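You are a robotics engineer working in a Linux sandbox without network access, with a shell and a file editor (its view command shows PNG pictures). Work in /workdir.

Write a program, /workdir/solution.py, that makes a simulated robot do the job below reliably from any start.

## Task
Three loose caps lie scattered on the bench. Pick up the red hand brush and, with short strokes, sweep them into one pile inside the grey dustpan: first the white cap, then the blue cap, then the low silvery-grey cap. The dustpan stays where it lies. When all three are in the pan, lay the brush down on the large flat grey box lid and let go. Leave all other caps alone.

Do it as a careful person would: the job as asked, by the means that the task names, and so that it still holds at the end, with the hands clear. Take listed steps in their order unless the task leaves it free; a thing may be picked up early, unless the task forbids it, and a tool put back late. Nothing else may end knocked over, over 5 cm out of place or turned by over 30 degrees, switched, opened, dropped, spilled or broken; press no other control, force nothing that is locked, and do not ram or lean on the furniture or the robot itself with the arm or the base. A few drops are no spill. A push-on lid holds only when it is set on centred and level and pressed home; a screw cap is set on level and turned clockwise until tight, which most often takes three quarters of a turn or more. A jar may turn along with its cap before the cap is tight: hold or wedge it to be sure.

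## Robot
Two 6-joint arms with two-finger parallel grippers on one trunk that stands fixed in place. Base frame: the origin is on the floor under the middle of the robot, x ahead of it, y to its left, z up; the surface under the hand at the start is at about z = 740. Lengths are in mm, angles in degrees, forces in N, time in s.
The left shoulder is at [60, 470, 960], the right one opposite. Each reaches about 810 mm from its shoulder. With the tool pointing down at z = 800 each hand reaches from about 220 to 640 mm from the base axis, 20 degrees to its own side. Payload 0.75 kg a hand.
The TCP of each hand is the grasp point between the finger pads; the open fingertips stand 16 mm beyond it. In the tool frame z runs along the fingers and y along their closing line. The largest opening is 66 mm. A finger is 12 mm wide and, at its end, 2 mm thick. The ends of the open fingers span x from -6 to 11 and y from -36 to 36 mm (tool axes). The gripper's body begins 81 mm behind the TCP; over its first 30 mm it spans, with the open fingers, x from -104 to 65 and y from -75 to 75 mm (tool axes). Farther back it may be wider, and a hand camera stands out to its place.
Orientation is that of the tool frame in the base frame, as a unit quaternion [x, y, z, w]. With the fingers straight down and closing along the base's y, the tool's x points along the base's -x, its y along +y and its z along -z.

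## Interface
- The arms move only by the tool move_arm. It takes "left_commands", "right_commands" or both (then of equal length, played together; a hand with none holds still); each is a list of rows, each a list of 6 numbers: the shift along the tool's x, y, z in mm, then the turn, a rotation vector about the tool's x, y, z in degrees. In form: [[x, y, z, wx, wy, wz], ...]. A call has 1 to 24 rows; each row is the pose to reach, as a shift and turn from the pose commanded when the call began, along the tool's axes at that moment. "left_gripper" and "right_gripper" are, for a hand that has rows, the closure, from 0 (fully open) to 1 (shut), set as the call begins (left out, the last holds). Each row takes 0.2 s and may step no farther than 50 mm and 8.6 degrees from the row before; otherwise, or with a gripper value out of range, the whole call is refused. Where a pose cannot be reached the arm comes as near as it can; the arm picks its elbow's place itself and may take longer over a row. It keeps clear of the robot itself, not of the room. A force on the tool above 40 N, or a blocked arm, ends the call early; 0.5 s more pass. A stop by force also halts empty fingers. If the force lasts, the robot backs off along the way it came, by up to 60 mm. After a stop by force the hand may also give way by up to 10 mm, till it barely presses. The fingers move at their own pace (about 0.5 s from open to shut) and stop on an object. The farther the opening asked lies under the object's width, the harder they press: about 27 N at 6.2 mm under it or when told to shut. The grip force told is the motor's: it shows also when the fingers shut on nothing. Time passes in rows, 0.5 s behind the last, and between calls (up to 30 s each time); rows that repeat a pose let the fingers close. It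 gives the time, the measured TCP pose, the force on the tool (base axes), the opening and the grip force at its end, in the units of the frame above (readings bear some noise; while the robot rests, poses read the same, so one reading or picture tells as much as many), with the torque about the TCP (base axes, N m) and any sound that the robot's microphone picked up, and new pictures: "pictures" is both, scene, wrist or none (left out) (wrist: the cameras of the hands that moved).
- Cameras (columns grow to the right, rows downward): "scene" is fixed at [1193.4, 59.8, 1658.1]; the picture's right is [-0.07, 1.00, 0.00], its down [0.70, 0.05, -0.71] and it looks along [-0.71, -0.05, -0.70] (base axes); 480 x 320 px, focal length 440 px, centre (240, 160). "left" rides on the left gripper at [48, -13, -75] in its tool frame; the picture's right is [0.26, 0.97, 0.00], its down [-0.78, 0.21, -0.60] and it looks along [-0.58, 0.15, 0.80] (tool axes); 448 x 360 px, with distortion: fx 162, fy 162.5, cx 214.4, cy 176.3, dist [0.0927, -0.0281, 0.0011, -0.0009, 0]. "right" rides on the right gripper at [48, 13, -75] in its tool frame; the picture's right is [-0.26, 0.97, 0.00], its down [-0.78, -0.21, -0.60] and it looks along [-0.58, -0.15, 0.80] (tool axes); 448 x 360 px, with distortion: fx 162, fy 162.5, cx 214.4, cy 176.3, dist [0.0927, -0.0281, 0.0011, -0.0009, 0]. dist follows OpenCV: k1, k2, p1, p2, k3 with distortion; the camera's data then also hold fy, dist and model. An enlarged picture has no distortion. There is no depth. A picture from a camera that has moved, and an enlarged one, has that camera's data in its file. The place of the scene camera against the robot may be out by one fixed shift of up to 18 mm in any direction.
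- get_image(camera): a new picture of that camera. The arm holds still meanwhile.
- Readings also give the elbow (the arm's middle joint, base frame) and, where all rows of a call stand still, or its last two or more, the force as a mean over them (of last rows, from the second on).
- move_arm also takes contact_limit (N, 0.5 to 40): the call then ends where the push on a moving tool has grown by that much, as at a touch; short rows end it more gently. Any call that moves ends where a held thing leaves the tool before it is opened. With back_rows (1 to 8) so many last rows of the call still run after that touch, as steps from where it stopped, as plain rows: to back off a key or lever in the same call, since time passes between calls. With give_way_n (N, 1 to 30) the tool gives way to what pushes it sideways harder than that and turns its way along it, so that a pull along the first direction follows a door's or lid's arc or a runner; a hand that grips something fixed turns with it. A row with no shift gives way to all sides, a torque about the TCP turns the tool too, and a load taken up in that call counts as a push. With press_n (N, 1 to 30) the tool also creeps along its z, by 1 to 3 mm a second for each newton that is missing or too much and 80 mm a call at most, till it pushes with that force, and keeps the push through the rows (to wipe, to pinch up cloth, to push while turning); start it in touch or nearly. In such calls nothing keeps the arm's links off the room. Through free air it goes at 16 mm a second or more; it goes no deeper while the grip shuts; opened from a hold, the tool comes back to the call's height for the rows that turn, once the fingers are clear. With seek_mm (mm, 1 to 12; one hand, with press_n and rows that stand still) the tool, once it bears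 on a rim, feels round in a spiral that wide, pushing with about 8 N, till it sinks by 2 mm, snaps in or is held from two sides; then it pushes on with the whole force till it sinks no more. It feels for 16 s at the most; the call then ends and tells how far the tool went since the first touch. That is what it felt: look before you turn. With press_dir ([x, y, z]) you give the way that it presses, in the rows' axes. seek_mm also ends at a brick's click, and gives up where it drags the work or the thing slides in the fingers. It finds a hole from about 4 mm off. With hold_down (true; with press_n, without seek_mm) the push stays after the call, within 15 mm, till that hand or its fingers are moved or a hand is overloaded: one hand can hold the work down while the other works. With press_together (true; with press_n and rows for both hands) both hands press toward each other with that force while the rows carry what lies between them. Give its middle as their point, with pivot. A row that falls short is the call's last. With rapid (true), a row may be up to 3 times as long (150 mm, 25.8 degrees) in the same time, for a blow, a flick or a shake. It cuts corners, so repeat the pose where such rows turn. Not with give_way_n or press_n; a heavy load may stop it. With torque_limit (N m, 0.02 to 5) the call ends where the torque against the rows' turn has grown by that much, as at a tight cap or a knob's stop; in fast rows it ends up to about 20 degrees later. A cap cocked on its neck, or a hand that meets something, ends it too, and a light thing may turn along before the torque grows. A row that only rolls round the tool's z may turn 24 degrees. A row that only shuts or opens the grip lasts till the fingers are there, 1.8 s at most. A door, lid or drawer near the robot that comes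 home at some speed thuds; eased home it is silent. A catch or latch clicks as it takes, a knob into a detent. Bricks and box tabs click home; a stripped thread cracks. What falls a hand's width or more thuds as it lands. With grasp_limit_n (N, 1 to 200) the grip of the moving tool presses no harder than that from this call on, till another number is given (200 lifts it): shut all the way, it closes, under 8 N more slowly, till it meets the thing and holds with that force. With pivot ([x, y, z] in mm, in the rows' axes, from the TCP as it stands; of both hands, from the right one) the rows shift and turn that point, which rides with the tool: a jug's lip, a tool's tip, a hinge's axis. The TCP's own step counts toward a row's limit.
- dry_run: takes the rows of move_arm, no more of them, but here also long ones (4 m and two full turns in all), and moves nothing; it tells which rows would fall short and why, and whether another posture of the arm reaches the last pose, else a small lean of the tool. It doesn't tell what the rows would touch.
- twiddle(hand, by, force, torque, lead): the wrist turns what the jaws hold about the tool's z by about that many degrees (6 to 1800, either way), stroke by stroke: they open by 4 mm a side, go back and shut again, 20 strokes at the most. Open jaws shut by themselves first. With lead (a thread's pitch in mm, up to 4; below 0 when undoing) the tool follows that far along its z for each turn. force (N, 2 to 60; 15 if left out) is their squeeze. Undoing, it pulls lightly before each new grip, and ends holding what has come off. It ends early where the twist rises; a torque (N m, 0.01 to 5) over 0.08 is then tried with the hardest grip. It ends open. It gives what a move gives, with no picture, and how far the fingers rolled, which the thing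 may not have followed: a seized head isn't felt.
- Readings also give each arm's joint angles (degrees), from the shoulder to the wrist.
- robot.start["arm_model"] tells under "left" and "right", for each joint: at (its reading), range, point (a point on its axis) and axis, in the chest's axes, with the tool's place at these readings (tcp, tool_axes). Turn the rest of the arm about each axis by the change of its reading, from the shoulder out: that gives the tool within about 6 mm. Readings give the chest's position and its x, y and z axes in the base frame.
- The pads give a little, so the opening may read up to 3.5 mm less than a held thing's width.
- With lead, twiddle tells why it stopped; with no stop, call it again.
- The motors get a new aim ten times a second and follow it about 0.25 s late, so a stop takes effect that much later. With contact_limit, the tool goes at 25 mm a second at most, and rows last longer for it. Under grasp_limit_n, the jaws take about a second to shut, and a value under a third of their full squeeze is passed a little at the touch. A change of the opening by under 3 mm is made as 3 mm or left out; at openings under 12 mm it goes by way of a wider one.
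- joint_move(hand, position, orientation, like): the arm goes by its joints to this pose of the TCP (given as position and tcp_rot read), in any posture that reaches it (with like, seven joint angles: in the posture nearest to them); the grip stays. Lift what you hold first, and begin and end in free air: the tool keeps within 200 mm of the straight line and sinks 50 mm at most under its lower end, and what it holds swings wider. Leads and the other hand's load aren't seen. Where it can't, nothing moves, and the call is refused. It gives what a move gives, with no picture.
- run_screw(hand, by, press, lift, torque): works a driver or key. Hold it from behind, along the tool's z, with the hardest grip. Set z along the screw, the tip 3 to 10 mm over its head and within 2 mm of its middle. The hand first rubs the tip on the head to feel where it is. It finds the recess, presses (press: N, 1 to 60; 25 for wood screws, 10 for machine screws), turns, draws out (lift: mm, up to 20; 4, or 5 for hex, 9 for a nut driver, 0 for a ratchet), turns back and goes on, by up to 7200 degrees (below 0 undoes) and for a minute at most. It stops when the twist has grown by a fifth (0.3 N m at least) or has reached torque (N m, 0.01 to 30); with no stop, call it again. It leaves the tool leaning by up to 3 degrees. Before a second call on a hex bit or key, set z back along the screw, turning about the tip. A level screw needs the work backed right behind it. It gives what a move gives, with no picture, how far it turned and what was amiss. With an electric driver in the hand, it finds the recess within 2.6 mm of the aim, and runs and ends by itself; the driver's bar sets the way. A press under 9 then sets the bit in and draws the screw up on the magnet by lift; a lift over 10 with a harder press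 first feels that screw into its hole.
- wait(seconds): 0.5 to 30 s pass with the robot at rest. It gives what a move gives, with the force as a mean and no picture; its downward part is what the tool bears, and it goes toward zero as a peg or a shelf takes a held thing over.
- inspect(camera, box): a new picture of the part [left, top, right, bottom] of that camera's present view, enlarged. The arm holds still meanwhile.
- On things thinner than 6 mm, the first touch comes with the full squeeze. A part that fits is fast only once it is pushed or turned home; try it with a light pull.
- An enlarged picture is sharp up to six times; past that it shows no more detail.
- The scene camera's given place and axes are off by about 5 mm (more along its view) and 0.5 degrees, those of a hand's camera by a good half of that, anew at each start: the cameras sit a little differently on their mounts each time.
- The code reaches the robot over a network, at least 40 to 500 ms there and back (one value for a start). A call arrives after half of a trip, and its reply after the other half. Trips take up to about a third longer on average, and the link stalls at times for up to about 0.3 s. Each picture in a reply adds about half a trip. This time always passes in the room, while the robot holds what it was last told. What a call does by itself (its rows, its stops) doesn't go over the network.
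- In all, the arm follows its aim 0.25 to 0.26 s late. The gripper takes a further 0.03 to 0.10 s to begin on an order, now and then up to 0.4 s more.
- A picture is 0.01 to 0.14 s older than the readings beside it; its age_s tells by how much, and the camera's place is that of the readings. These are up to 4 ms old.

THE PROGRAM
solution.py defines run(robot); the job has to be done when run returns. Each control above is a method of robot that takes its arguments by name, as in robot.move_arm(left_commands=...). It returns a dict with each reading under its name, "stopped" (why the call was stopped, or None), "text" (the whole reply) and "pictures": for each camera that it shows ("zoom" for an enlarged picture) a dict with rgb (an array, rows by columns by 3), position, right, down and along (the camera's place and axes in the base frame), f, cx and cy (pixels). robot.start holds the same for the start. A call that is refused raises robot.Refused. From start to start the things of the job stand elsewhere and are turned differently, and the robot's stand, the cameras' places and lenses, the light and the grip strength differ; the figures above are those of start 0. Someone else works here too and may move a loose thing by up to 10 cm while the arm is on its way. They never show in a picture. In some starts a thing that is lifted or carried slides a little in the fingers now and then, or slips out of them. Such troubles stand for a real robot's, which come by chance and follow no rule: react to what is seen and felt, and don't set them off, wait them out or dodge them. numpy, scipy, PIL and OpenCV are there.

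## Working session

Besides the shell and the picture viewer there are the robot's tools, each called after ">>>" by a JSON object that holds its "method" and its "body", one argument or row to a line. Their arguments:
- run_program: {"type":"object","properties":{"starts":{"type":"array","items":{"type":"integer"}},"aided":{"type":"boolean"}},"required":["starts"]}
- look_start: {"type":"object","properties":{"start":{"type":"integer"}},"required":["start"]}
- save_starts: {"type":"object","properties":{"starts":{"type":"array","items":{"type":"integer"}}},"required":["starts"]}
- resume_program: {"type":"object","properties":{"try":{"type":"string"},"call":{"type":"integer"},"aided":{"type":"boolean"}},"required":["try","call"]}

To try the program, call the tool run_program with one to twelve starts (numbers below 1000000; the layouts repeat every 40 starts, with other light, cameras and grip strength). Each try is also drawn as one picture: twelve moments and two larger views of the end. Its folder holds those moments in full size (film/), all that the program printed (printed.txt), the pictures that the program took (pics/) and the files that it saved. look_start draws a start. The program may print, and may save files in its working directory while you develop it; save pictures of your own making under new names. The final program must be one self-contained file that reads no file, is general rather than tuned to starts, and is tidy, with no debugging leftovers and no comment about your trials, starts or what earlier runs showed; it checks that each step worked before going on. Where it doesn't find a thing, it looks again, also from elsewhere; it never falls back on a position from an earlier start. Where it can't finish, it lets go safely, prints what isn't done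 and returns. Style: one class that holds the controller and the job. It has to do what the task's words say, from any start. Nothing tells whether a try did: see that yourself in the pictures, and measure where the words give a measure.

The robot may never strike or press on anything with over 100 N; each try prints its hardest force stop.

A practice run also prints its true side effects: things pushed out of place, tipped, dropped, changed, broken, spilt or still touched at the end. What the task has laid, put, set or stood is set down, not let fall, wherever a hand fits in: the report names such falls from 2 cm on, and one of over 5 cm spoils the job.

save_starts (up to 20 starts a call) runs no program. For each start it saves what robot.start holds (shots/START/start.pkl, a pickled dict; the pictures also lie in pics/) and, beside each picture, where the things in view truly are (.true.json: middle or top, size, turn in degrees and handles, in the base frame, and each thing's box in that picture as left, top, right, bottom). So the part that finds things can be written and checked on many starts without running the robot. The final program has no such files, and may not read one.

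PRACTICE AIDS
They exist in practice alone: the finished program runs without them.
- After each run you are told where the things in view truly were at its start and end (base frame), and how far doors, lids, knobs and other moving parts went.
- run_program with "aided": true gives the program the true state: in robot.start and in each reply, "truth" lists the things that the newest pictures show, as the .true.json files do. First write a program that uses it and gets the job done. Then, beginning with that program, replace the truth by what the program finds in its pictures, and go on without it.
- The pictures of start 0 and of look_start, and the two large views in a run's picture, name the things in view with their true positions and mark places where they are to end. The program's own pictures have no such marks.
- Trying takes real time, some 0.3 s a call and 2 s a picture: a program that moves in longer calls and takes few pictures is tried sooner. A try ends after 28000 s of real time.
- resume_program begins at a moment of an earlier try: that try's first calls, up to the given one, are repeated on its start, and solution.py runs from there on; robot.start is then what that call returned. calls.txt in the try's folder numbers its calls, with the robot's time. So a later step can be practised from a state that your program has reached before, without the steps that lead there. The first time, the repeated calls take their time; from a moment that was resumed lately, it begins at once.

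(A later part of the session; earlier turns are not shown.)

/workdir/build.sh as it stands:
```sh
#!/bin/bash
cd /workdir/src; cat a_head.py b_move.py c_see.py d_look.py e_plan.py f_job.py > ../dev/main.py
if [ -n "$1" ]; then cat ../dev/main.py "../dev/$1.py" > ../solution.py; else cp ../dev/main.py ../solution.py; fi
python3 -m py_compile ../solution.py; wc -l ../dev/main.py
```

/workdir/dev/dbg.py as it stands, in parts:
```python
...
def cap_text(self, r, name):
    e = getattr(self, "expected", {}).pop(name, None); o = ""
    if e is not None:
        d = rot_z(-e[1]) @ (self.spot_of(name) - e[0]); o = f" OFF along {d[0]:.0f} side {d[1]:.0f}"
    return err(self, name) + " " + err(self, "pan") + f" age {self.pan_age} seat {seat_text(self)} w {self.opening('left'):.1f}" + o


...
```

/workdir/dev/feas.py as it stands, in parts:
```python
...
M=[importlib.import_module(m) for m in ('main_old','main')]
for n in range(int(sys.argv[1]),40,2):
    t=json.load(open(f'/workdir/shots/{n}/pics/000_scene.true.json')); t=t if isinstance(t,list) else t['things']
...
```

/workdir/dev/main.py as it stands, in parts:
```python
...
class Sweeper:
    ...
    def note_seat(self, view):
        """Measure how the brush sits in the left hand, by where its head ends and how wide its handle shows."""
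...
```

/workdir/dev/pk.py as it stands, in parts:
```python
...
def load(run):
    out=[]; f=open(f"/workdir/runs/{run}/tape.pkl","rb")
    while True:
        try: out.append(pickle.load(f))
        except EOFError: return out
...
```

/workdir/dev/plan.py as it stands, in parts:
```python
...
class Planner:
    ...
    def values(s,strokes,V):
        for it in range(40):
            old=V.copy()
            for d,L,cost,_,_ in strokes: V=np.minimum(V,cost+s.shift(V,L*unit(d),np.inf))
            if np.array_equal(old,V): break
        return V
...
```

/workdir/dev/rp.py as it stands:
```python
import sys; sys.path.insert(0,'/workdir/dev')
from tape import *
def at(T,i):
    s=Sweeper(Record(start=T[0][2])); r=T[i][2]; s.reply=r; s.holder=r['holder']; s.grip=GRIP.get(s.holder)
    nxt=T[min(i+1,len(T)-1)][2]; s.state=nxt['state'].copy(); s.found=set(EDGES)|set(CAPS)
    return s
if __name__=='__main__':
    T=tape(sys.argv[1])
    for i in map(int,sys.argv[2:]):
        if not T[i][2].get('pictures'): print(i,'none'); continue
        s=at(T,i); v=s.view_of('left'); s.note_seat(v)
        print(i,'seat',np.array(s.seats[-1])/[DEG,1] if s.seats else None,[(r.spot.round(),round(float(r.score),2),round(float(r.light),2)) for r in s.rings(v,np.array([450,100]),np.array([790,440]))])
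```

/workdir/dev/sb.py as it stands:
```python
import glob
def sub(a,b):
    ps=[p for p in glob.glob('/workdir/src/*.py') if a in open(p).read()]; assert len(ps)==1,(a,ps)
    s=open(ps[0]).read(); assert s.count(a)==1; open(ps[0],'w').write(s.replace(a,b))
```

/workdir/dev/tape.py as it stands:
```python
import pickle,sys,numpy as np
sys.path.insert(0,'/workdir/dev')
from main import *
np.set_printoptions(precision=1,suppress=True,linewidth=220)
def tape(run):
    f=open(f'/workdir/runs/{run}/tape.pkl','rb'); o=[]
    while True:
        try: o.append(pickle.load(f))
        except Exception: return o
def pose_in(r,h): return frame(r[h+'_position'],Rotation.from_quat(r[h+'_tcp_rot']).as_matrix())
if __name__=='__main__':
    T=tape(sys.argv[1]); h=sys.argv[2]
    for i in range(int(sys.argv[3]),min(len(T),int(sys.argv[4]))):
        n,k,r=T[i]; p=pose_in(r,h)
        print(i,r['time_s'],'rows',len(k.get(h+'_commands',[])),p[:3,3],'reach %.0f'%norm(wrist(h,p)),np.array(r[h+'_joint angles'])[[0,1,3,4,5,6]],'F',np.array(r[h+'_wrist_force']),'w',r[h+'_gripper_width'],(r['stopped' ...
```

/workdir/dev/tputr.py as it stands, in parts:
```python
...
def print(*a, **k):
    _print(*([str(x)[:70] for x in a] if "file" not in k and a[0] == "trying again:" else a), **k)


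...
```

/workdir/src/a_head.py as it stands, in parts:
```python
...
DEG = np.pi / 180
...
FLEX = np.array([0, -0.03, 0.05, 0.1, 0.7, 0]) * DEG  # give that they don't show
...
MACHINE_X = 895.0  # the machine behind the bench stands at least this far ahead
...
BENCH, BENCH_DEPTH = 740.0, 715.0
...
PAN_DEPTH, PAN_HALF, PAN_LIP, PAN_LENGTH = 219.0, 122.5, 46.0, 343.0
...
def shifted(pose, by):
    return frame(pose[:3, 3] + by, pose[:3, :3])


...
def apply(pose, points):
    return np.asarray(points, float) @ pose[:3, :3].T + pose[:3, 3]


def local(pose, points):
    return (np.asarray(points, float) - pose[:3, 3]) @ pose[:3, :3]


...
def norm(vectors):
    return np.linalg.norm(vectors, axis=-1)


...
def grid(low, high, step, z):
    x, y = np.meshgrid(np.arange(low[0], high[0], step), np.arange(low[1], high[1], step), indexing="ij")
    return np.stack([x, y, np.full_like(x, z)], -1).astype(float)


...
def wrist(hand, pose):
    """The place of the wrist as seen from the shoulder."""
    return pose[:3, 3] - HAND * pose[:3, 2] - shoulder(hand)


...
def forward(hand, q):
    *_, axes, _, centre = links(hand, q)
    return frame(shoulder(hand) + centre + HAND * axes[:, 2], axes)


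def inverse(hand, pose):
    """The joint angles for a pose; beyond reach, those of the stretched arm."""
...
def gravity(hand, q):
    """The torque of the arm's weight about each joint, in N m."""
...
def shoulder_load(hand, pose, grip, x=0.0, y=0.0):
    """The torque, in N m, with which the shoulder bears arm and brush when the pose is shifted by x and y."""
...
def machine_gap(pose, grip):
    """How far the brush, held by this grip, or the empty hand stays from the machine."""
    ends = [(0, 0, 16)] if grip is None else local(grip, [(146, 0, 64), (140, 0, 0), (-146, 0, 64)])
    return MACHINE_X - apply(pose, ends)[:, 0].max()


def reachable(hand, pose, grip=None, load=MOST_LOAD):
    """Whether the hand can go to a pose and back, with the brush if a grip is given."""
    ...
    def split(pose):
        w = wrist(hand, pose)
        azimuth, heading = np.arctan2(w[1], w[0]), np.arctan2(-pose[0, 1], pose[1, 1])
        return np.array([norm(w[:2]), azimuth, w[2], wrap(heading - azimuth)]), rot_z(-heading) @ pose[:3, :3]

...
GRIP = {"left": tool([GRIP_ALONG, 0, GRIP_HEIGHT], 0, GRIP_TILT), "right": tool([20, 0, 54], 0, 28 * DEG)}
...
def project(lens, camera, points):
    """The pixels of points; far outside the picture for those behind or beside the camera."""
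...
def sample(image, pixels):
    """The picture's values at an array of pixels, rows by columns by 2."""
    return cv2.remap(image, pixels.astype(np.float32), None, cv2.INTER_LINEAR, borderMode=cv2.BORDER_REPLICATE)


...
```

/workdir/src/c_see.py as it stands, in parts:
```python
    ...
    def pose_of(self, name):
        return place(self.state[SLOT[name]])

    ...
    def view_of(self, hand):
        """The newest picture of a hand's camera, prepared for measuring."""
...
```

```bash
cd /workdir/dev; cat > /tmp/e1.py <<'EOF'
from sb import sub
sub('''np.float32(machine_gap(pose, grip) - 20) - x)''','''3 * (np.float32(machine_gap(pose, grip) - 15) - x))''')
EOF
PYTHONPATH=. python3 /tmp/e1.py; cd ..; ./build.sh dbg; cd dev; sed -i 's/for n in range(int(sys.argv\[1\]),40,2):/for n in map(int,sys.argv[1:]):/' feas.py; python3 feas.py 4 18 37; grep "next_stroke" ../runs/077_start524/log.txt | cut -c1-140 | head -32; grep -c . ../runs/079_start544/log.txt;  grep "   pan\|   bench" ../runs/079_start544/log.txt; python3 -c "
import json
for n in (4,24):
    t=json.load(open(f'/workdir/shots/{n}/pics/000_scene.true.json')); t=t if isinstance(t,list) else t['things']
    print([(x['name'][:7],x['centre'],x.get('yaw')) for x in t if 'pan' in x['name']])"
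```

```text
1792 ../dev/main.py
4 [46.9 44.5] [58.9 56.7] <<
18 [45.1 45.7] [45.1 45.8] 
37 [53.4 59.3] [53.9 59.8] <<
[34 91s] next_stroke white at [490.8 115.1] dir 31 turn 150 L 120.0 hold [  1. 120.  25.   0.]  price 54.3
[37 105s] next_stroke white at [392.2 174.6] dir 39 turn 158 L 120.0 hold [  1. 116.  14.   0.]  price 51.6
[40 117s] next_stroke white at [288.9 228.3] dir 69 turn -172 L 70.0 hold [  1. 116.  14. -14.]  price 49.5
[45 133s] next_stroke white at [218.7 223.9] dir 76 turn -165 L 20.0 hold [  1. 116.  14. -28.]  price 48.6
[48 142s] next_stroke white at [200.7 223.3] dir 61 turn -180 L 85.0 hold [ 1. 60.  6.  0.]  price 47.8
[53 162s] next_stroke white at [117.6 222.7] dir 69 turn -172 L 80.0 hold [ 1. 60.  6.  0.]  price 45.7
[58 182s] next_stroke white at [ 37.6 212.6] dir 91 turn -150 L 70.0 hold [  1.  60.   3. -28.]  price 31.6
[62 199s] next_stroke white at [-23.8 179.1] dir 121 turn -120 L 115.0 hold [  1. 128.  18.   0.]  price 23.4
[67 212s] next_stroke white at [-80.2  96.6] dir -119 turn 0 L 25.0 hold [ -1.  92.   3. -14.]  price 12.3
[70 221s] next_stroke white at [-58.8 103.4] dir 128 turn -112 L 40.0 hold [  1. 120.  25. -28.]  price 11.9
[73 231s] next_stroke white at [-76.5  68.9] dir -127 turn -7 L 35.0 hold [ -1.  92.   3. -14.]  price 8.3
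[76 241s] next_stroke white at [-41.2  65.6] dir -126 turn -7 L 35.0 hold [-1. 92.  3.  0.] MOUNT gap 12 price 6.6
[80 250s] next_stroke white at [-3.6 65. ] dir -149 turn -30 L 115.0 hold [ -1. 116.   3. -14.]  price 3.9
[83 260s] next_stroke white at [90.2  2.8] dir -126 turn -7 L 55.0 hold [-1. 60.  3. 14.]  price 1.4
[88 272s] next_stroke white at [147.4  -2.4] stays
[89 277s] next_stroke blue at [503.  -23.2] dir -7 turn 113 L 120.0 hold [ 1. 60.  6.  0.]  price 71.6
[92 291s] next_stroke blue at [458.5  85.6] dir 16 turn 135 L 120.0 hold [ 1. 60.  6.  0.]  price 68.5
[95 302s] next_stroke blue at [373.3 164. ] dir -59 turn 60 L 30.0 hold [-1. 92.  3. 28.]  price 66.7
[98 312s] next_stroke blue at [384.7 188.9] dir 46 turn 165 L 120.0 hold [  1. 116.  14.   0.]  price 65.1
[101 326s] next_stroke blue at [274.  223.3] dir 53 turn 172 L 35.0 hold [  1. 116.  14.   0.]  price 64.0
[106 344s] next_stroke blue at [243.  231.4] dir 76 turn -165 L 45.0 hold [  1. 116.  14. -28.]  price 62.8
[109 355s] next_stroke blue at [199.3 223.4] dir 68 turn -172 L 120.0 hold [ 1. 60.  6.  0.]  price 56.5
[114 375s] next_stroke blue at [ 80.4 208.3] dir 76 turn -165 L 40.0 hold [ 1. 60.  6.  0.]  price 44.5
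[120 394s] next_stroke blue at [ 48.2 200.3] dir 83 turn -158 L 30.0 hold [  1.  60.   3. -28.]  price 38.2
[125 413s] next_stroke blue at [ 24.  189.9] dir 91 turn -150 L 20.0 hold [  1.  60.   3. -28.]  price 36.7
[131 434s] next_stroke blue at [  8.6 182.5] dir 91 turn -150 L 70.0 hold [  1. 128.  18.   0.]  price 31.7
[134 445s] next_stroke blue at [-41.9 139.2] dir 136 turn -105 L 90.0 hold [  2. 128.  18.   0.]  price 19.2
[137 455s] next_stroke blue at [-63.7  49.3] dir -119 turn 0 L 85.0 hold [-1. 92.  3.  0.] MOUNT gap 35 price 6.6
[140 463s] next_stroke blue at [-41.2  49.2] dir -119 turn 0 L 65.0 hold [-1. 92.  3.  0.] MOUNT gap 12 price 5.1
[144 471s] next_stroke blue at [-7.7 54.3] dir -127 turn -7 L 120.0 hold [ -1. 116.   3.  14.]  price 2.5
[147 480s] next_stroke blue at [114.4  48. ] stays
[150 486s] next_stroke grey at [ 488.7 -180.7] stays
235
   pan[613 308]/-66
   bench[231 353]/0
[('dustpan', [572.0, 293.0, 772.0], 62.0)]
[('dustpan', [678.0, 148.0, 772.0], 114.0)]
```

```bash
cd /workdir/dev; cat > /tmp/e1.py <<'EOF'
from sb import sub
sub('''MACHINE_X = 895.0  # the machine behind the bench stands at least this far ahead
''','')
sub('''BENCH, BENCH_DEPTH = 740.0, 715.0
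''','''BENCH, BENCH_DEPTH = 740.0, 715.0
DOOR_X, DOOR_Z = 895.0, 830.0  # of the machine behind the bench: the nearest that it is taken to be, its lower edge
''')
sub('''def machine_gap(pose, grip):
    """How far the brush, held by this grip, or the empty hand stays from the machine."""
    ends = [(0, 0, 16)] if grip is None else local(grip, [(146, 0, 64), (140, 0, 0), (-146, 0, 64)])
    return MACHINE_X - apply(pose, ends)[:, 0].max()


''','')
sub('''PLATFORM_TOP + 12)).all()
                and machine_gap(pose, grip) > 15)''','''PLATFORM_TOP + 12)).all())''')
sub('''3 * (np.float32(machine_gap(pose, grip) - 15) - x))''','''3 * (np.float32(self.door_gap(hand, pose) - 18) - x))''')
sub('''        grip = self.grip if self.holder == hand else None
        return [shifted(pose, [min(0, machine_gap(pose, grip) - 25), 0, 0]) for pose in path]
''','''        return [shifted(pose, [min(0, self.door_gap(hand, pose) - 28), 0, 0]) for pose in path]

    def door_gap(self, hand, pose):
        """How far a hand in this pose, with the brush if it has it, stays from the machine's door."""
        ends = local(self.grip, [(146, 0, 64), (140, 0, 0), (-146, 0, 64)]) if self.holder == hand else [(0, 0, 16)]
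        return np.median(self.doors) - apply(pose, ends)[:, 0].max()
''')
sub('''        self.pan_age, self.route''','''        self.doors = [DOOR_X] * 2  # how far ahead each picture showed the machine's door
        self.pan_age, self.route''')
sub('''                if not reachable(hand, pose, self.grip if holding else None):
''','''                if not reachable(hand, pose, self.grip if holding else None) or self.door_gap(hand, pose) < 28:
''')
sub('''        self.note_seat(view)
        return view
''','''        self.note_seat(view)
        self.note_door(view)
        return view

    def note_door(self, view):
        """Measure how far ahead the machine stands, if the view shows the lower edge of its yellow door."""
        camera = self.camera(view, self.state)
        edge = grid((DOOR_X - 40, camera[1, 3] - 400), (DOOR_X + 160, camera[1, 3] + 400), 4, DOOR_Z)
        above, below = (sample(view.colour, project(view.lens, camera, edge + [0, 0, z])) for z in (5, -5))
        votes = ((above[..., 1] - above[..., 2] > 0.7) & (below[..., 0] - below[..., 2] < 0.3)).sum(1)
        if votes.max() > 40:
            self.doors.append(edge[votes > 0.7 * votes.max(), 0, 0].mean())
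''')
sub('''        return np.vstack([others, apply(self.pose_of("pan"), [(0, 120, 0), (0, -120, 0), (PAN_LENGTH, 0, 0)])])''',
'''        pan = apply(self.pose_of("pan"), [(0, 120, 0), (0, -120, 0), (PAN_LENGTH, 0, 0)])
        return np.vstack([others, pan, (np.median(self.doors), 0, 0)])''')
EOF
PYTHONPATH=. python3 /tmp/e1.py; cd ..; ./build.sh dbg; cd dev; cat > door.py <<'EOF'
from rp import *
import glob
runs=sorted(p.split('/')[-1] for p in glob.glob('/workdir/runs/0*') if glob.glob(p+'/tape.pkl'))
for run in [r for r in runs if r>='077'][int(sys.argv[1])::2]:
    T=tape(run); D=[]
    for i,(n,k,r) in enumerate(T):
        for h in (r.get('pictures') or {}):
            if i>7 and len(k.get(h+'_commands',[]))>3:
                s=at(T,i); s.doors=[]; s.note_door(s.view_of(h)); D+=s.doors
    print('%02d'%(int(run.split('start')[1])%40),'n%d'%len(D),np.percentile(D,[0,50,100]).round().astype(int) if D else '')
EOF
export OMP_NUM_THREADS=1; (python3 door.py 0 > /tmp/a0 2>&1 & python3 door.py 1 > /tmp/a1 2>&1; wait); cat /tmp/a0 /tmp/a1 | sort | paste - - - - -
```

```text
1801 ../dev/main.py
00 n11 [905 951 969]	00 n14 [901 955 985]	01 n15 [ 919  967 1037]	01 n16 [921 954 987]	02 n18 [877 926 969]
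02 n34 [ 879  915 1009]	03 n17 [855 871 893]	03 n22 [855 869 895]	04 n58 [ 913  939 1033]	05 n104 [865 919 963]
06 n55 [909 959 997]	07 n68 [ 939  982 1045]	08 n14 [857 861 883]	09 n38 [857 929 947]	11 n36 [855 862 912]
12 n27 [873 909 939]	13 n21 [879 915 970]	14 n17 [ 929  983 1047]	15 n25 [861 921 951]	16 n26 [903 928 984]
17 n21 [857 869 885]	18 n68 [861 895 938]	19 n24 [ 891  927 1001]	20 n12 [863 871 927]	21 n16 [863 883 912]
22 n30 [857 911 987]	23 n13 [903 945 967]	24 n33 [ 893  961 1006]	25 n16 [885 931 958]	26 n16 [861 907 971]
27 n29 [877 913 949]	28 n25 [893 917 955]	29 n31 [879 915 968]	30 n14 [869 913 945]	32 n28 [855 893 903]
32 n43 [857 887 905]	34 n11 [867 913 931]	34 n19 [ 885  919 1041]	35 n50 [859 884 899]	35 n70 [855 875 897]
36 n16 [859 879 891]	36 n18 [859 869 906]	37 n54 [ 865  922 1013]	37 n82 [879 919 996]	38 n12 [889 911 982]
38 n13 [879 907 951]	39 n14 [857 872 891]	39 n5 [857 863 887]		
```

```bash
cd /workdir/dev; cat > doordata.py <<'EOF'
from rp import *
import glob
runs=sorted(p.split('/')[-1] for p in glob.glob('/workdir/runs/0*') if glob.glob(p+'/tape.pkl'))
D=[]
for run in [r for r in runs if r>='079'][int(sys.argv[1])::2]+[['077_start524'],['078_start525']][int(sys.argv[1])]:
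    T=tape(run)
    for i,(n,k,r) in enumerate(T):
        for h in (r.get('pictures') or {}):
            if i>7 and len(k.get(h+'_commands',[]))>3:
                s=at(T,i); s.doors=[]; v=s.view_of(h); s.note_door(v)
                if s.doors: D.append((run,i,v.colour.astype(np.float16),Record(focal=v.lens.focal,centre=v.lens.centre,dist=v.lens.dist),s.camera(v,s.state),'pictures' in k and T[i+1][2]['state'].tobytes()!=r['state'].tobytes()))
pickle.dump(D,open(f'/tmp/door{sys.argv[1]}.pkl','wb'))
EOF
export OMP_NUM_THREADS=1; (python3 doordata.py 0 & python3 doordata.py 1; wait); cat > dooreval.py <<'EOF'
from tape import *
D=pickle.load(open('/tmp/door0.pkl','rb'))+pickle.load(open('/tmp/door1.pkl','rb'))
TRUE={**{n:898 for n in (3,8,11,17,18,20,21,32,35,36,39)},**{n:998 for n in (0,1,7,14,23,24,6)}}
def ev(dz,ylo,rlo,least,frac,Z=830,steep=0):
    E={}
    for run,i,col,lens,camera,_ in D:
        col=col.astype(np.float32)
        edge=grid((DOOR_X-40,camera[1,3]-400),(DOOR_X+160,camera[1,3]+400),4,Z)
        above,below=(sample(col,project(lens,camera,edge+[0,0,z])) for z in (dz,-dz))
        drop=np.exp(above[...,1])-np.exp(below[...,1])
        votes=(np.clip(drop/100,0,None)*(above[...,1]-above[...,2]>ylo)*(below[...,0]-below[...,1]<rlo)).sum(1)
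        if votes.max()>least and camera[2,3]-Z>steep*(DOOR_X-camera[0,3]): E.setdefault(run,[]).append(edge[votes>frac*votes.max(),0,0].mean()-TRUE.get(int(run.split('start')[1])%40,948))
    a=np.concatenate(list(E.values())); m=np.array([np.median(e) for e in E.values()])
    print(dz,ylo,rlo,least,frac,steep,len(a),len(m),np.percentile(a,[1,10,50,90,99]),'runs',np.percentile(m,[0,10,50,90,100])); return E
ev(5,.7,.2,30,.8); ev(5,.5,.2,60,.8); ev(8,.7,.2,60,.9); ev(3,.5,.2,30,.8); ev(5,.5,.2,40,.8,steep=.4); E=ev(5,.5,.2,40,.8,steep=.55)
print({k[-3:]:(len(v),round(np.median(v))) for k,v in E.items()})
EOF
python3 dooreval.py
```

```text
5 0.7 0.2 30 0.8 0 739 26 [-52.2 -27.   -7.   11.   48.2] runs [-29.  -22.8 -11.    2.    7. ]
5 0.5 0.2 60 0.8 0 707 26 [-51.  -25.   -7.   11.   48.9] runs [-29.  -20.  -10.    2.5   7. ]
8 0.7 0.2 60 0.9 0 736 26 [-58.3 -29.   -7.   11.   36.9] runs [-27.  -23.  -11.5   3.    9. ]
3 0.5 0.2 30 0.8 0 732 26 [-46.4 -25.   -7.   11.   43.1] runs [-27.  -19.  -10.5   2.5   7. ]
5 0.5 0.2 40 0.8 0.4 262 26 [-31.8 -17.   -1.    9.   13.8] runs [-31.  -14.5  -4.    5.5   9. ]
5 0.5 0.2 40 0.8 0.55 76 21 [-20.  -10.    2.   13.   14.5] runs [-19. -15.  -1.   7.  13.]
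{'538': (20, 13), '542': (3, -1), '544': (3, -3), '546': (1, -11), '548': (2, 13), '550': (1, -19), '558': (1, 7), '560': (1, -9), '562': (5, -3), '524': (4, 5), '539': (1, -17), '541': (3, -3), '545': (3, -1), '549': (4, -13), '552': (4, 5), '555': (7, 5), '557': (4, -5), '559': (1, 1), '561': (1, -15), '563': (1, 5), '525': (6, -1)}
```

```bash
cd /workdir/dev; sed -i '/^ev(5,.7/d;/^print({k/d' dooreval.py; cat >> dooreval.py <<'EOF'
for Z in (828,826,824):
    for st in (0,.33,.5): print(Z,end=' '); E=ev(4,.5,.2,40,.8,Z,st)
EOF
python3 dooreval.py
```

```text
828 4 0.5 0.2 40 0.8 0 731 26 [-37.  -17.   -1.   15.   60.8] runs [-19.  -14.5  -4.    7.5  13. ]
828 4 0.5 0.2 40 0.8 0.33 405 26 [-27.  -15.    1.   13.   20.9] runs [-15. -12.  -2.   7.  13.]
828 4 0.5 0.2 40 0.8 0.5 145 23 [-18.1 -11.    3.   15.   17. ] runs [-14.  -11.8   1.   10.8  13. ]
826 4 0.5 0.2 40 0.8 0 730 26 [-29.  -11.    5.   21.   66.1] runs [-13.   -7.5   3.   13.5  18. ]
826 4 0.5 0.2 40 0.8 0.33 413 26 [-20.8  -9.    7.   19.   25. ] runs [-9.  -7.   2.  13.5 17. ]
826 4 0.5 0.2 40 0.8 0.5 148 23 [-15.1  -7.    8.   19.   21. ] runs [-10.   -7.8   5.   14.8  17. ]
824 4 0.5 0.2 40 0.8 0 729 26 [-21.   -5.   11.   29.   68.6] runs [-5.3 -1.   9.5 20.5 23. ]
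824 4 0.5 0.2 40 0.8 0.33 429 26 [-15.   -3.4  11.   23.   33. ] runs [-4.  -2.5  7.  20.  21. ]
824 4 0.5 0.2 40 0.8 0.5 153 24 [-10.9  -3.   11.   23.   27. ] runs [-5.  -3.7  9.  18.7 21. ]
```

```bash
cd /workdir/dev; cat > /tmp/e1.py <<'EOF'
from sb import sub
sub('''for z in (5, -5))
        votes = ((above[..., 1] - above[..., 2] > 0.7) & (below[..., 0] - below[..., 2] < 0.3)).sum(1)
        if votes.max() > 40:
            self.doors.append(edge[votes > 0.7 * votes.max(), 0, 0].mean())
''','''for z in (4, -4))
        fitting = (above[..., 1] - above[..., 2] > 0.5) & (below[..., 0] - below[..., 1] < 0.2)
        votes = (fitting * np.maximum(0, np.exp(above[..., 1]) - np.exp(below[..., 1]))).sum(1)
        if votes.max() > 4000 and camera[2, 3] - DOOR_Z > (DOOR_X - camera[0, 3]) / 3:
            self.doors.append(edge[votes > 0.8 * votes.max(), 0, 0].mean())
''')
sub('''if the view shows the lower edge of its yellow door."""''','''if the view looks down on the lower edge of its yellow door."""''')
sub("DOOR_X, DOOR_Z = 895.0, 830.0  # of the machine behind the bench: the nearest that it is taken to be, its lower edge",
    "DOOR_X, DOOR_Z = 895.0, 829.0  # the door of the machine behind the bench: a cautious first guess, its lower edge")
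EOF
PYTHONPATH=. python3 /tmp/e1.py; sed -i 's|f" age {self.pan_age} seat|f" door {np.median(self.doors):.0f} age {self.pan_age} seat|' dbg.py; cd ..; ./build.sh dbg; awk 'length>120' src/*.py
```

```text
1802 ../dev/main.py
```

>>> {"method": "run_program", "body": {
  "starts": [552,556,564,565,566,567,568,569,572,575,577,578]
}}

```text
start 552: the program ran to its end; ended at 941 s after 349 calls; force stops 0; side effects: none; picture: runs/081_start552/film.png
truly, at the start (base frame, mm): hand brush middle [350.0, -178.0, 770.0], turned -116.0 degrees; ribbed cap middle [575.0, -25.0, 753.0], turned -38.0 degrees; dustpan middle [442.0, 395.0, 772.0], turned -16.0 degrees; ribbed cap middle [359.0, 72.0, 753.0], turned -126.0 degrees; short-shot cap middle [229.0, 154.0, 748.0], turned -159.0 degrees; packing box lid middle [540.0, -240.0, 749.0], turned -90.0 degrees
truly, at the end (base frame, mm): hand brush middle [572.0, -235.0, 776.0], turned 102.0 degrees; ribbed cap middle [477.0, 391.0, 757.0], turned 27.0 degrees; dustpan middle [441.0, 395.0, 772.0], turned -16.0 degrees; ribbed cap middle [513.0, 436.0, 757.0], turned -174.0 degrees; short-shot cap middle [539.0, 386.0, 753.0], turned 171.0 degrees; packing box lid middle [540.0, -240.0, 749.0], turned -90.0 degrees; marker pen middle [440.0, -600.0, 749.0], turned -70.0 degrees; sponge middle [540.0, -590.0, 756.0]
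truly, parts that move: mould release spray button slides from 0 (shut) to 3 (open) mm: -0 at the start, -0 to -0 on the way, -0 at the end; mould cleaner spray button slides from 0 (shut) to 3 (open) mm: -0 at the start, -0 to -0 on the way, -0 at the end
calls 349 swept 3 laid True wall 995

start 556: the program ran to its end; ended at 607 s after 220 calls; force stops 0; side effects: none; picture: runs/081_start556/film.png
truly, at the start (base frame, mm): hand brush middle [287.0, -445.0, 779.0], turned 103.0 degrees; ribbed cap middle [600.0, -70.0, 753.0], turned -57.0 degrees; dustpan middle [463.0, 285.0, 772.0], turned -175.0 degrees; ribbed cap middle [340.0, -50.0, 753.0], turned 121.0 degrees; short-shot cap middle [247.0, 55.0, 748.0], turned -6.0 degrees; packing box lid middle [513.0, -355.0, 749.0], turned -80.0 degrees
truly, at the end (base frame, mm): hand brush middle [512.0, -351.0, 797.0], turned 114.0 degrees; ribbed cap middle [434.0, 268.0, 757.0], turned -63.0 degrees; dustpan middle [463.0, 285.0, 772.0], turned -175.0 degrees; ribbed cap middle [415.0, 214.0, 757.0], turned 99.0 degrees; short-shot cap middle [376.0, 255.0, 753.0], turned -4.0 degrees; packing box lid middle [513.0, -355.0, 749.0], turned -80.0 degrees; marker pen middle [440.0, -700.0, 749.0], turned -70.0 degrees; sponge middle [540.0, -690.0, 756.0]
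truly, parts that move: mould cleaner spray button slides from 0 (shut) to 3 (open) mm: -0 at the start, -0 to -0 on the way, -0 at the end; mould release spray button slides from 0 (shut) to 3 (open) mm: -0 at the start, -0 to -0 on the way, -0 at the end
calls 220 swept 3 laid True wall 701

start 564: the program ran to its end; ended at 227 s after 77 calls; force stops 12, the hardest at 40 N; side effects: hand brush is still touched; picture: runs/081_start564/film.png
truly, at the start (base frame, mm): hand brush middle [379.0, -182.0, 779.0], turned 100.0 degrees; ribbed cap middle [526.0, -41.0, 753.0], turned 153.0 degrees; dustpan middle [573.0, 293.0, 772.0], turned 62.0 degrees; ribbed cap middle [400.0, 10.0, 753.0], turned -90.0 degrees; short-shot cap middle [264.0, 94.0, 748.0], turned 130.0 degrees; packing box lid middle [567.0, -292.0, 749.0], turned 87.0 degrees; left bench drawer middle [333.0, 150.0, 616.0], slid to 0.0 (shut 0.0, open 360.0)
truly, at the end (base frame, mm): hand brush middle [779.0, 197.0, 868.0], turned -36.0 degrees; dustpan middle [573.0, 293.0, 772.0], turned 62.0 degrees; ribbed cap middle [400.0, 10.0, 753.0], turned -90.0 degrees; short-shot cap middle [264.0, 94.0, 748.0], turned 130.0 degrees; packing box lid middle [567.0, -292.0, 749.0], turned 87.0 degrees; marker pen middle [490.0, -650.0, 749.0], turned -70.0 degrees; mould cleaner spray button middle [850.0, -195.0, 929.0], slid to -0.0 (shut 0.0, open 3.0); mould cleaner spray can middle [850.0, -195.0, 829.0], turned 175.0 degrees; sponge middle [590.0, -640.0, 756.0]
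truly, parts that move: left bench drawer slides from 0 (shut) to 360 (open) mm: 0 at the start, 0 to 0 on the way, 0 at the end; mould cleaner spray button slides from 0 (shut) to 3 (open) mm: -0 at the start, -0 to -0 on the way, -0 at the end
trying again: stopped in row 8 (left hand): the force on the tool passed its limit a
trying again: stopped in row 10 (left hand): the force on the tool passed its limit 
trying again: stopped in row 9 (left hand): the force on the tool passed its limit a
trying again: stopped in row 10 (left hand): the force on the tool passed its limit 
trying again: stopped in row 9 (left hand): the force on the tool passed its limit a
trying again: stopped in row 9 (left hand): the force on the tool passed its limit a
trying again: stopped in row 10 (left hand): the force on the tool passed its limit 
trying again: stopped in row 8 (left hand): the force on the tool passed its limit a
trying again: stopped in row 8 (left hand): the force on the tool passed its limit a
stopping: too many tries; not done: the white cap isn't in the pan, the blue cap isn't in the pan, the grey cap isn't in the pan, the brush isn't on the lid
the hands haven't withdrawn yet: stopped in row 9 (left hand): the force on the tool passed its limit at 40 N (the readings are from after the stop); the commanded pose is now the measured one
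the hands haven't withdrawn yet: stopped in row 9 (left hand): the force on the tool passed its limit at 40 N (the readings are from after the stop); the commanded pose is now the measured one
the hands haven't withdrawn yet: stopped in row 9 (left hand): the force on the tool passed its limit at 40 N (the readings are from after the stop); the commanded pose is now the measured one
calls 77 swept 0 laid False wall 310

start 565: the program ran to its end; ended at 1353 s after 602 calls; force stops 0; side effects: none; picture: runs/081_start565/film.png
truly, at the start (base frame, mm): hand brush middle [254.0, -257.0, 779.0], turned -87.0 degrees; ribbed cap middle [623.0, -106.0, 753.0], turned 93.0 degrees; dustpan middle [584.0, 315.0, 772.0], turned -33.0 degrees; ribbed cap middle [411.0, 12.0, 753.0], turned 108.0 degrees; short-shot cap middle [247.0, 86.0, 748.0], turned 105.0 degrees; packing box lid middle [480.0, -322.0, 749.0], turned 162.0 degrees
truly, at the end (base frame, mm): hand brush middle [478.0, -319.0, 797.0], turned 177.0 degrees; ribbed cap middle [628.0, 320.0, 757.0], turned 63.0 degrees; dustpan middle [584.0, 315.0, 772.0], turned -33.0 degrees; ribbed cap middle [691.0, 353.0, 757.0], turned 59.0 degrees; short-shot cap middle [675.0, 288.0, 753.0], turned 49.0 degrees; packing box lid middle [480.0, -322.0, 749.0], turned 162.0 degrees; marker pen middle [490.0, -650.0, 749.0], turned -70.0 degrees; sponge middle [590.0, -640.0, 756.0]
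truly, parts that move: right bench drawer slides from 0 (shut) to 360 (open) mm: 0 at the start, 0 to 0 on the way, 0 at the end; mould cleaner spray button slides from 0 (shut) to 3 (open) mm: -0 at the start, -0 to -0 on the way, -0 at the end; left bench drawer slides from 0 (shut) to 360 (open) mm: 0 at the start, 0 to 0 on the way, 0 at the end; power off button slides from 0 (shut) to 3 (open) mm: -0 at the start, -0 to -0 on the way, -0 at the end
calls 602 swept 3 laid True wall 1348

start 566: the program ran to its end; ended at 705 s after 202 calls; force stops 0; side effects: none; picture: runs/081_start566/film.png
truly, at the start (base frame, mm): hand brush middle [322.0, -199.0, 779.0], turned 41.0 degrees; ribbed cap middle [607.0, 80.0, 753.0], turned -39.0 degrees; dustpan middle [538.0, 385.0, 772.0], turned -23.0 degrees; ribbed cap middle [462.0, 77.0, 753.0], turned -147.0 degrees; short-shot cap middle [256.0, 123.0, 748.0], turned -10.0 degrees; packing box lid middle [597.0, -276.0, 749.0], turned -81.0 degrees
truly, at the end (base frame, mm): hand brush middle [593.0, -272.0, 797.0], turned 114.0 degrees; ribbed cap middle [565.0, 372.0, 757.0], turned 2.0 degrees; dustpan middle [537.0, 385.0, 772.0], turned -23.0 degrees; ribbed cap middle [606.0, 414.0, 757.0], turned -148.0 degrees; short-shot cap middle [622.0, 359.0, 753.0], turned -108.0 degrees; packing box lid middle [597.0, -276.0, 749.0], turned -81.0 degrees; marker pen middle [540.0, -600.0, 749.0], turned -70.0 degrees
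truly, parts that move: right bench drawer slides from 0 (shut) to 360 (open) mm: 0 at the start, 0 to 0 on the way, 0 at the end; mould cleaner spray button slides from 0 (shut) to 3 (open) mm: -0 at the start, -0 to -0 on the way, -0 at the end; left bench drawer slides from 0 (shut) to 360 (open) mm: 0 at the start, 0 to 0 on the way, 0 at the end; mould release spray button slides from 0 (shut) to 3 (open) mm: -0 at the start, -0 to -0 on the way, -0 at the end
calls 202 swept 3 laid True wall 826

start 567: the program ran to its end; ended at 780 s after 269 calls; force stops 0; side effects: none; picture: runs/081_start567/film.png
truly, at the start (base frame, mm): hand brush middle [361.0, -276.0, 779.0], turned 88.0 degrees; ribbed cap middle [588.0, -30.0, 753.0], turned 134.0 degrees; dustpan middle [506.0, 302.0, 772.0], turned 2.0 degrees; ribbed cap middle [434.0, 5.0, 753.0], turned 8.0 degrees; short-shot cap middle [346.0, 107.0, 748.0], turned 101.0 degrees; packing box lid middle [603.0, -290.0, 749.0], turned 92.0 degrees
truly, at the end (base frame, mm): hand brush middle [602.0, -286.0, 797.0], turned 108.0 degrees; ribbed cap middle [545.0, 263.0, 757.0], turned 157.0 degrees; dustpan middle [506.0, 302.0, 772.0], turned 2.0 degrees; ribbed cap middle [599.0, 228.0, 757.0], turned -38.0 degrees; short-shot cap middle [597.0, 286.0, 753.0], turned 111.0 degrees; packing box lid middle [603.0, -290.0, 749.0], turned 92.0 degrees; marker pen middle [540.0, -650.0, 749.0], turned -70.0 degrees
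truly, parts that move: right bench drawer slides from 0 (shut) to 360 (open) mm: 0 at the start, 0 to 0 on the way, 0 at the end; mould cleaner spray button slides from 0 (shut) to 3 (open) mm: -0 at the start, -0 to -0 on the way, -0 at the end
calls 269 swept 3 laid True wall 896

start 568: the program ran to its end; ended at 341 s after 114 calls; force stops 0; side effects: none; picture: runs/081_start568/film.png
truly, at the start (base frame, mm): hand brush middle [288.0, -254.0, 779.0], turned -80.0 degrees; ribbed cap middle [618.0, 60.0, 753.0], turned -141.0 degrees; dustpan middle [520.0, 330.0, 772.0], turned -120.0 degrees; ribbed cap middle [354.0, 56.0, 753.0], turned -39.0 degrees; short-shot cap middle [249.0, 148.0, 748.0], turned -145.0 degrees; packing box lid middle [537.0, -287.0, 749.0], turned -89.0 degrees; mould cleaner spray button middle [800.0, -145.0, 929.0], slid to -0.0 (shut 0.0, open 3.0)
truly, at the end (base frame, mm): hand brush middle [533.0, -280.0, 797.0], turned 107.0 degrees; ribbed cap middle [516.0, 312.0, 757.0], turned 172.0 degrees; dustpan middle [521.0, 333.0, 772.0], turned -120.0 degrees; ribbed cap middle [464.0, 288.0, 757.0], turned -8.0 degrees; short-shot cap middle [503.0, 246.0, 753.0], turned -127.0 degrees; packing box lid middle [537.0, -287.0, 749.0], turned -89.0 degrees; marker pen middle [440.0, -600.0, 749.0], turned -70.0 degrees; sponge middle [540.0, -590.0, 756.0]
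truly, parts that move: mould cleaner spray button slides from 0 (shut) to 3 (open) mm: -0 at the start, -0 to -0 on the way, -0 at the end; mould release spray button slides from 0 (shut) to 3 (open) mm: -0 at the start, -0 to -0 on the way, -0 at the end; power off button slides from 0 (shut) to 3 (open) mm: -0 at the start, -0 to -0 on the way, -0 at the end; rust guard spray button slides from 0 (shut) to 3 (open) mm: -0 at the start, -0 to -0 on the way, -0 at the end
calls 114 swept 3 laid True wall 443

start 569: the program ran to its end; ended at 752 s after 264 calls; force stops 0; side effects: none; picture: runs/081_start569/film.png
truly, at the start (base frame, mm): hand brush middle [307.0, -247.0, 779.0], turned 63.0 degrees; ribbed cap middle [596.0, -68.0, 753.0], turned -67.0 degrees; dustpan middle [627.0, 233.0, 772.0], turned 171.0 degrees; ribbed cap middle [411.0, -36.0, 753.0], turned -29.0 degrees; short-shot cap middle [246.0, 30.0, 748.0], turned -53.0 degrees; packing box lid middle [590.0, -340.0, 749.0], turned -90.0 degrees
truly, at the end (base frame, mm): hand brush middle [588.0, -332.0, 797.0], turned 105.0 degrees; ribbed cap middle [601.0, 237.0, 757.0], turned -58.0 degrees; dustpan middle [630.0, 233.0, 772.0], turned 171.0 degrees; ribbed cap middle [561.0, 171.0, 757.0], turned -31.0 degrees; short-shot cap middle [545.0, 226.0, 753.0], turned -58.0 degrees; packing box lid middle [590.0, -340.0, 749.0], turned -90.0 degrees; marker pen middle [490.0, -700.0, 749.0], turned -70.0 degrees
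truly, parts that move: mould cleaner spray button slides from 0 (shut) to 3 (open) mm: -0 at the start, -0 to -0 on the way, -0 at the end; left bench drawer slides from 0 (shut) to 360 (open) mm: 0 at the start, 0 to 0 on the way, 0 at the end; mould release spray button slides from 0 (shut) to 3 (open) mm: -0 at the start, -0 to -0 on the way, -0 at the end; rust guard spray button slides from 0 (shut) to 3 (open) mm: -0 at the start, -0 to -0 on the way, -0 at the end
calls 264 swept 3 laid True wall 845

start 572: the program ran to its end; ended at 447 s after 174 calls; force stops 0; side effects: none; picture: runs/081_start572/film.png
truly, at the start (base frame, mm): hand brush middle [280.0, -231.0, 779.0], turned 87.0 degrees; ribbed cap middle [572.0, -49.0, 753.0], turned -113.0 degrees; dustpan middle [599.0, 289.0, 772.0], turned -129.0 degrees; ribbed cap middle [397.0, 16.0, 753.0], turned 35.0 degrees; short-shot cap middle [298.0, 108.0, 748.0], turned -88.0 degrees; packing box lid middle [557.0, -312.0, 749.0], turned -88.0 degrees
truly, at the end (base frame, mm): hand brush middle [549.0, -298.0, 797.0], turned 108.0 degrees; ribbed cap middle [586.0, 262.0, 757.0], turned -135.0 degrees; dustpan middle [600.0, 292.0, 772.0], turned -129.0 degrees; ribbed cap middle [629.0, 219.0, 757.0], turned -41.0 degrees; short-shot cap middle [576.0, 199.0, 753.0], turned -76.0 degrees; packing box lid middle [557.0, -312.0, 749.0], turned -88.0 degrees; marker pen middle [490.0, -650.0, 749.0], turned -70.0 degrees; sponge middle [590.0, -640.0, 756.0]
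truly, parts that move: right bench drawer slides from 0 (shut) to 360 (open) mm: 0 at the start, 0 to 0 on the way, 0 at the end; mould cleaner spray button slides from 0 (shut) to 3 (open) mm: -0 at the start, -0 to -0 on the way, -0 at the end; mould release spray button slides from 0 (shut) to 3 (open) mm: -0 at the start, -0 to -0 on the way, -0 at the end; rust guard spray button slides from 0 (shut) to 3 (open) mm: -0 at the start, -0 to -0 on the way, -0 at the end
calls 174 swept 3 laid True wall 547

start 575: the program ran to its end; ended at 582 s after 177 calls; force stops 0; side effects: none; picture: runs/081_start575/film.png
truly, at the start (base frame, mm): hand brush middle [277.0, -456.0, 779.0], turned 77.0 degrees; ribbed cap middle [618.0, -53.0, 753.0], turned -43.0 degrees; dustpan middle [593.0, 197.0, 772.0], turned 159.0 degrees; ribbed cap middle [413.0, -63.0, 753.0], turned -178.0 degrees; short-shot cap middle [346.0, 17.0, 748.0], turned -176.0 degrees; packing box lid middle [590.0, -390.0, 749.0], turned -90.0 degrees; left bench drawer middle [333.0, 50.0, 616.0], slid to 0.0 (shut 0.0, open 360.0)
truly, at the end (base frame, mm): hand brush middle [591.0, -385.0, 797.0], turned 106.0 degrees; ribbed cap middle [583.0, 209.0, 757.0], turned -39.0 degrees; dustpan middle [603.0, 194.0, 772.0], turned 159.0 degrees; ribbed cap middle [519.0, 188.0, 757.0], turned -160.0 degrees; short-shot cap middle [555.0, 262.0, 752.0], turned -122.0 degrees; packing box lid middle [590.0, -390.0, 749.0], turned -90.0 degrees; marker pen middle [490.0, -750.0, 749.0], turned -70.0 degrees
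truly, parts that move: left bench drawer slides from 0 (shut) to 360 (open) mm: 0 at the start, 0 to 0 on the way, 0 at the end; mould cleaner spray button slides from 0 (shut) to 3 (open) mm: -0 at the start, -0 to -0 on the way, -0 at the end; right bench drawer slides from 0 (shut) to 360 (open) mm: 0 at the start, 0 to 0 on the way, 0 at the end; mould release spray button slides from 0 (shut) to 3 (open) mm: -0 at the start, -0 to -0 on the way, -0 at the end; power off button slides from 0 (shut) to 3 (open) mm: -0 at the start, -0 to -0 on the way, -0 at the end; power on button slides from 0 (shut) to 3 (open) mm: -0 at the start, -0 to -0 on the way, -0 at the end
calls 177 swept 3 laid True wall 685

start 577: the program ran to its end; ended at 1332 s after 479 calls; force stops 0; side effects: none; picture: runs/081_start577/film.png
truly, at the start (base frame, mm): hand brush middle [341.0, -376.0, 779.0], turned 96.0 degrees; ribbed cap middle [604.0, -28.0, 753.0], turned 45.0 degrees; dustpan middle [507.0, 246.0, 772.0], turned 109.0 degrees; ribbed cap middle [354.0, -10.0, 753.0], turned 174.0 degrees; short-shot cap middle [280.0, 60.0, 748.0], turned -90.0 degrees; packing box lid middle [540.0, -340.0, 749.0], turned -90.0 degrees
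truly, at the end (base frame, mm): hand brush middle [538.0, -333.0, 797.0], turned 105.0 degrees; ribbed cap middle [505.0, 268.0, 757.0], turned 84.0 degrees; dustpan middle [514.0, 246.0, 772.0], turned 112.0 degrees; ribbed cap middle [453.0, 293.0, 757.0], turned -178.0 degrees; short-shot cap middle [499.0, 325.0, 753.0], turned -75.0 degrees; packing box lid middle [540.0, -340.0, 749.0], turned -90.0 degrees; marker pen middle [440.0, -700.0, 749.0], turned -70.0 degrees; sponge middle [540.0, -690.0, 756.0]
truly, parts that move: mould cleaner spray button slides from 0 (shut) to 3 (open) mm: -0 at the start, -0 to -0 on the way, -0 at the end; mould release spray button slides from 0 (shut) to 3 (open) mm: -0 at the start, -0 to -0 on the way, -0 at the end; rust guard spray button slides from 0 (shut) to 3 (open) mm: -0 at the start, -0 to -0 on the way, -0 at the end
calls 479 swept 3 laid True wall 1275

start 578: the program ran to its end; ended at 892 s after 255 calls; force stops 0; side effects: none; picture: runs/081_start578/film.png
truly, at the start (base frame, mm): hand brush middle [246.0, -210.0, 779.0], turned 75.0 degrees; ribbed cap middle [566.0, -70.0, 753.0], turned -7.0 degrees; dustpan middle [548.0, 266.0, 772.0], turned 7.0 degrees; ribbed cap middle [354.0, 15.0, 753.0], turned 27.0 degrees; short-shot cap middle [281.0, 115.0, 748.0], turned 63.0 degrees; packing box lid middle [540.0, -290.0, 749.0], turned -90.0 degrees
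truly, at the end (base frame, mm): hand brush middle [531.0, -276.0, 797.0], turned 105.0 degrees; ribbed cap middle [577.0, 237.0, 757.0], turned 36.0 degrees; dustpan middle [547.0, 266.0, 772.0], turned 7.0 degrees; ribbed cap middle [623.0, 194.0, 757.0], turned 42.0 degrees; short-shot cap middle [637.0, 250.0, 753.0], turned 39.0 degrees; packing box lid middle [540.0, -290.0, 749.0], turned -90.0 degrees; marker pen middle [440.0, -650.0, 749.0], turned -70.0 degrees; sponge middle [540.0, -640.0, 756.0]
truly, parts that move: mould cleaner spray button slides from 0 (shut) to 3 (open) mm: -0 at the start, -0 to -0 on the way, -0 at the end; yellow safety door slides from 0 (shut) to 820 (open) mm: 0 at the start, 0 to 0 on the way, 0 at the end; mould release spray button slides from 0 (shut) to 3 (open) mm: -0 at the start, -0 to -0 on the way, -0 at the end; power off button slides from 0 (shut) to 3 (open) mm: -0 at the start, -0 to -0 on the way, -0 at the end; rust guard spray button slides from 0 (shut) to 3 (open) mm: -0 at the start, -0 to -0 on the way, -0 at the end
calls 255 swept 3 laid True wall 1019
```

```bash
cd /workdir/dev; grep -v "look \|track_caps\|STOPPED" ../runs/081_start564/log.txt | tail -26 | head -16 | cut -c1-150; python3 - <<'EOF'
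from tape import *
T=tape('081_start564')
for i in list(range(60,71)):
    n,k,r=T[i]; p=pose_in(r,'left'); q=inverse('left',p); tr=forward('left',q+r['state'][:6]+FLEX*gravity('left',q))
    print(i,'rows',len(k.get('left_commands',[])),p[:3,3],'tip',apply(tr@np.linalg.inv(GRIP['left']),(146,0,64)),'reach %.0f'%norm(wrist('left',p)),'load %.1f'%shoulder_load('left',p,GRIP['left']),q/DEG,'F',np.array(r['left_wrist_force']),(r['stopped'] or '')[:18])
print(np.array(T[68][1]['left_commands'])[:12])
EOF
tail -12 ../runs/081_start552/log.txt | cut -c1-120
```

```text
[39 129s] sweep_stroke 
[40 132s] find_cap white[696  62] pan[661 444]/-119 door 933 age 5 seat 4/4 w 21.6 OFF along -3 side 4
[40 132s] next_stroke white at [317.1 215.8] dir 61 turn -180 L 95.0 hold [  1. 116.  14.   0.]  price 50.8
[42 140s] sweep_stroke 
[52 156s] put brush[560  20]/-15/r0/z0
[53 160s] check_brush left True brush[560  19]/-16/r0/z-1
[59 172s] settle 0/-2
[59 172s] take left w 21.6 seat 0/-2
[60 176s] find_cap white[747 140] pan[663 445]/-119 door 933 age 1 seat 1/-0 w 21.6 OFF along -2 side -7
[60 176s] next_stroke white at [226.5 221.9] dir 69 turn -172 L 115.0 hold [ 1. 60.  6.  0.]  price 48.6
[62 183s] sweep_stroke 
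[63 189s] find_cap white[791 247] pan[661 443]/-119 door 933 age 0 seat 2/0 w 21.6 OFF along 1 side -2
[63 189s] next_stroke white at [108.9 209. ] dir 61 turn -180 L 55.0 hold [ 1. 25.  3. 14.]  price 43.5
[65 196s] sweep_stroke 
[66 199s] find_cap raised stopped in row 8 (left hand): the force 
[67 201s] find_cap raised stopped in row 10 (left hand): the force
60 rows 14 [574.1 246.9 942.6] tip [754.3 284.8 903.7] reach 529 load 10.2 [ 28.9  31.5  69.7 -17.5  63.   53.5] F [ 3.2 -1.8  0.6] 
61 rows 7 [627.  133.1 917.2] tip [800.5  53.5 908.5] reach 565 load 11.8 [32.2 45.1 53.7 -6.8 48.5 17.5] F [-23.   15.2  -2.6] 
62 rows 17 [682.3 244.3 817.8] tip [856.6 163.  809.6] reach 550 load 11.9 [19.3 51.8 61.   3.9 32.9 -0.8] F [ 28.6  -9.4 -10.2] 
63 rows 24 [643.7 479.4 947.9] tip [832.1 473.1 908.5] reach 527 load 10.4 [-1.7 30.8 70.4  2.9 53.7  0.5] F [-4.8 -0.3  0.4] 
64 rows 8 [687.2 222.1 905.8] tip [853.3 119.3 909.5] reach 563 load 11.9 [23.4 46.7 54.7 -9.3 41.5 -2. ] F [-25.2  11.3  -2.1] 
65 rows 14 [724.6 279.6 803.8] tip [892.2 177.5 805.5] reach 569 load 12.4 [16.7 58.8 51.2 -4.7 32.4 -9.5] F [ 34.8 -10.  -10.3] 
66 rows 24 [732.5 272.6 838.8] tip [899.1 169.6 842.4] reach 578 load 12.6 [ 16.9  58.1  45.9  -2.8  37.8 -11.7] F [-27.3   8.6  -1.1] stopped in row 8 (
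67 rows 24 [732.1 267.3 837.4] tip [896.9 161.5 843.5] reach 577 load 12.5 [ 17.   58.   46.6  -1.5  36.3 -13. ] F [-27.7   7.6  -1.9] stopped in row 10 
68 rows 24 [734.5 262.2 843.3] tip [897.5 153.9 853.3] reach 578 load 12.6 [ 17.2  57.9  46.2  -0.2  35.6 -14.4] F [-25.8   8.6  -2.5] stopped in row 9 (
69 rows 24 [734.1 257.5 842.3] tip [895.3 146.6 854.2] reach 577 load 12.6 [ 17.3  57.9  46.7   1.   34.6 -15.7] F [-26.1   7.7  -2.6] stopped in row 10 
70 rows 24 [737.2 251.8 850.7] tip [896.5 138.9 867.9] reach 578 load 12.6 [ 17.5  57.7  46.2   2.5  33.7 -17.1] F [-5.4  1.1 -0.5] stopped in row 9 (
[[ -3.8   0.6  -1.9   0.   -0.4   0.1]
 [ -7.2   1.3  -4.4   0.1  -0.4   0.1]
 [-10.5   2.1  -7.1   0.1  -0.4   0.1]
 [-13.8   2.8  -9.8   0.1  -0.4   0.2]
 [-17.1   3.5 -12.6   0.2  -0.4   0.2]
 [-23.8   2.7 -18.2   0.1  -2.2   0.2]
 [-30.4   1.9 -23.8   0.   -3.9   0.2]
 [-37.1   1.2 -29.5  -0.1  -5.6   0.3]
 [-39.6  -0.1 -31.6  -0.1  -6.9   0.2]
 [-42.1  -1.4 -33.7  -0.1  -8.1   0.2]
 [-44.6  -2.7 -35.8  -0.1  -9.4   0.2]
 [-47.4  -3.8 -37.9  -0.1 -10.7   0.2]]
[318 869s] look right {'pan': True, 'bench': None, 'lid': True}
[318 869s] find_lid lid[ 539 -242]/90
[319 876s] look right {'pan': True, 'bench': True, 'lid': True}
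[319 876s] check_brush right True brush[383 -14]/15/r0/z-2
[326 890s] take right w 35.4 seat 0/0
[345 923s] put brush[ 538 -242]/104/r0/z18
[346 928s] look right {'pan': None, 'bench': None, 'lid': True}
[347 931s] look right {'pan': None, 'bench': None, 'lid': True}
[347 931s] search_brush True brush[ 531 -247]/105/r90/z34
[347 931s] find_brush brush[ 531 -247]/105/r90/z34
[348 936s] look right {'pan': None, 'bench': None, 'lid': True}
[348 936s] find_lid lid[ 539 -242]/90
```

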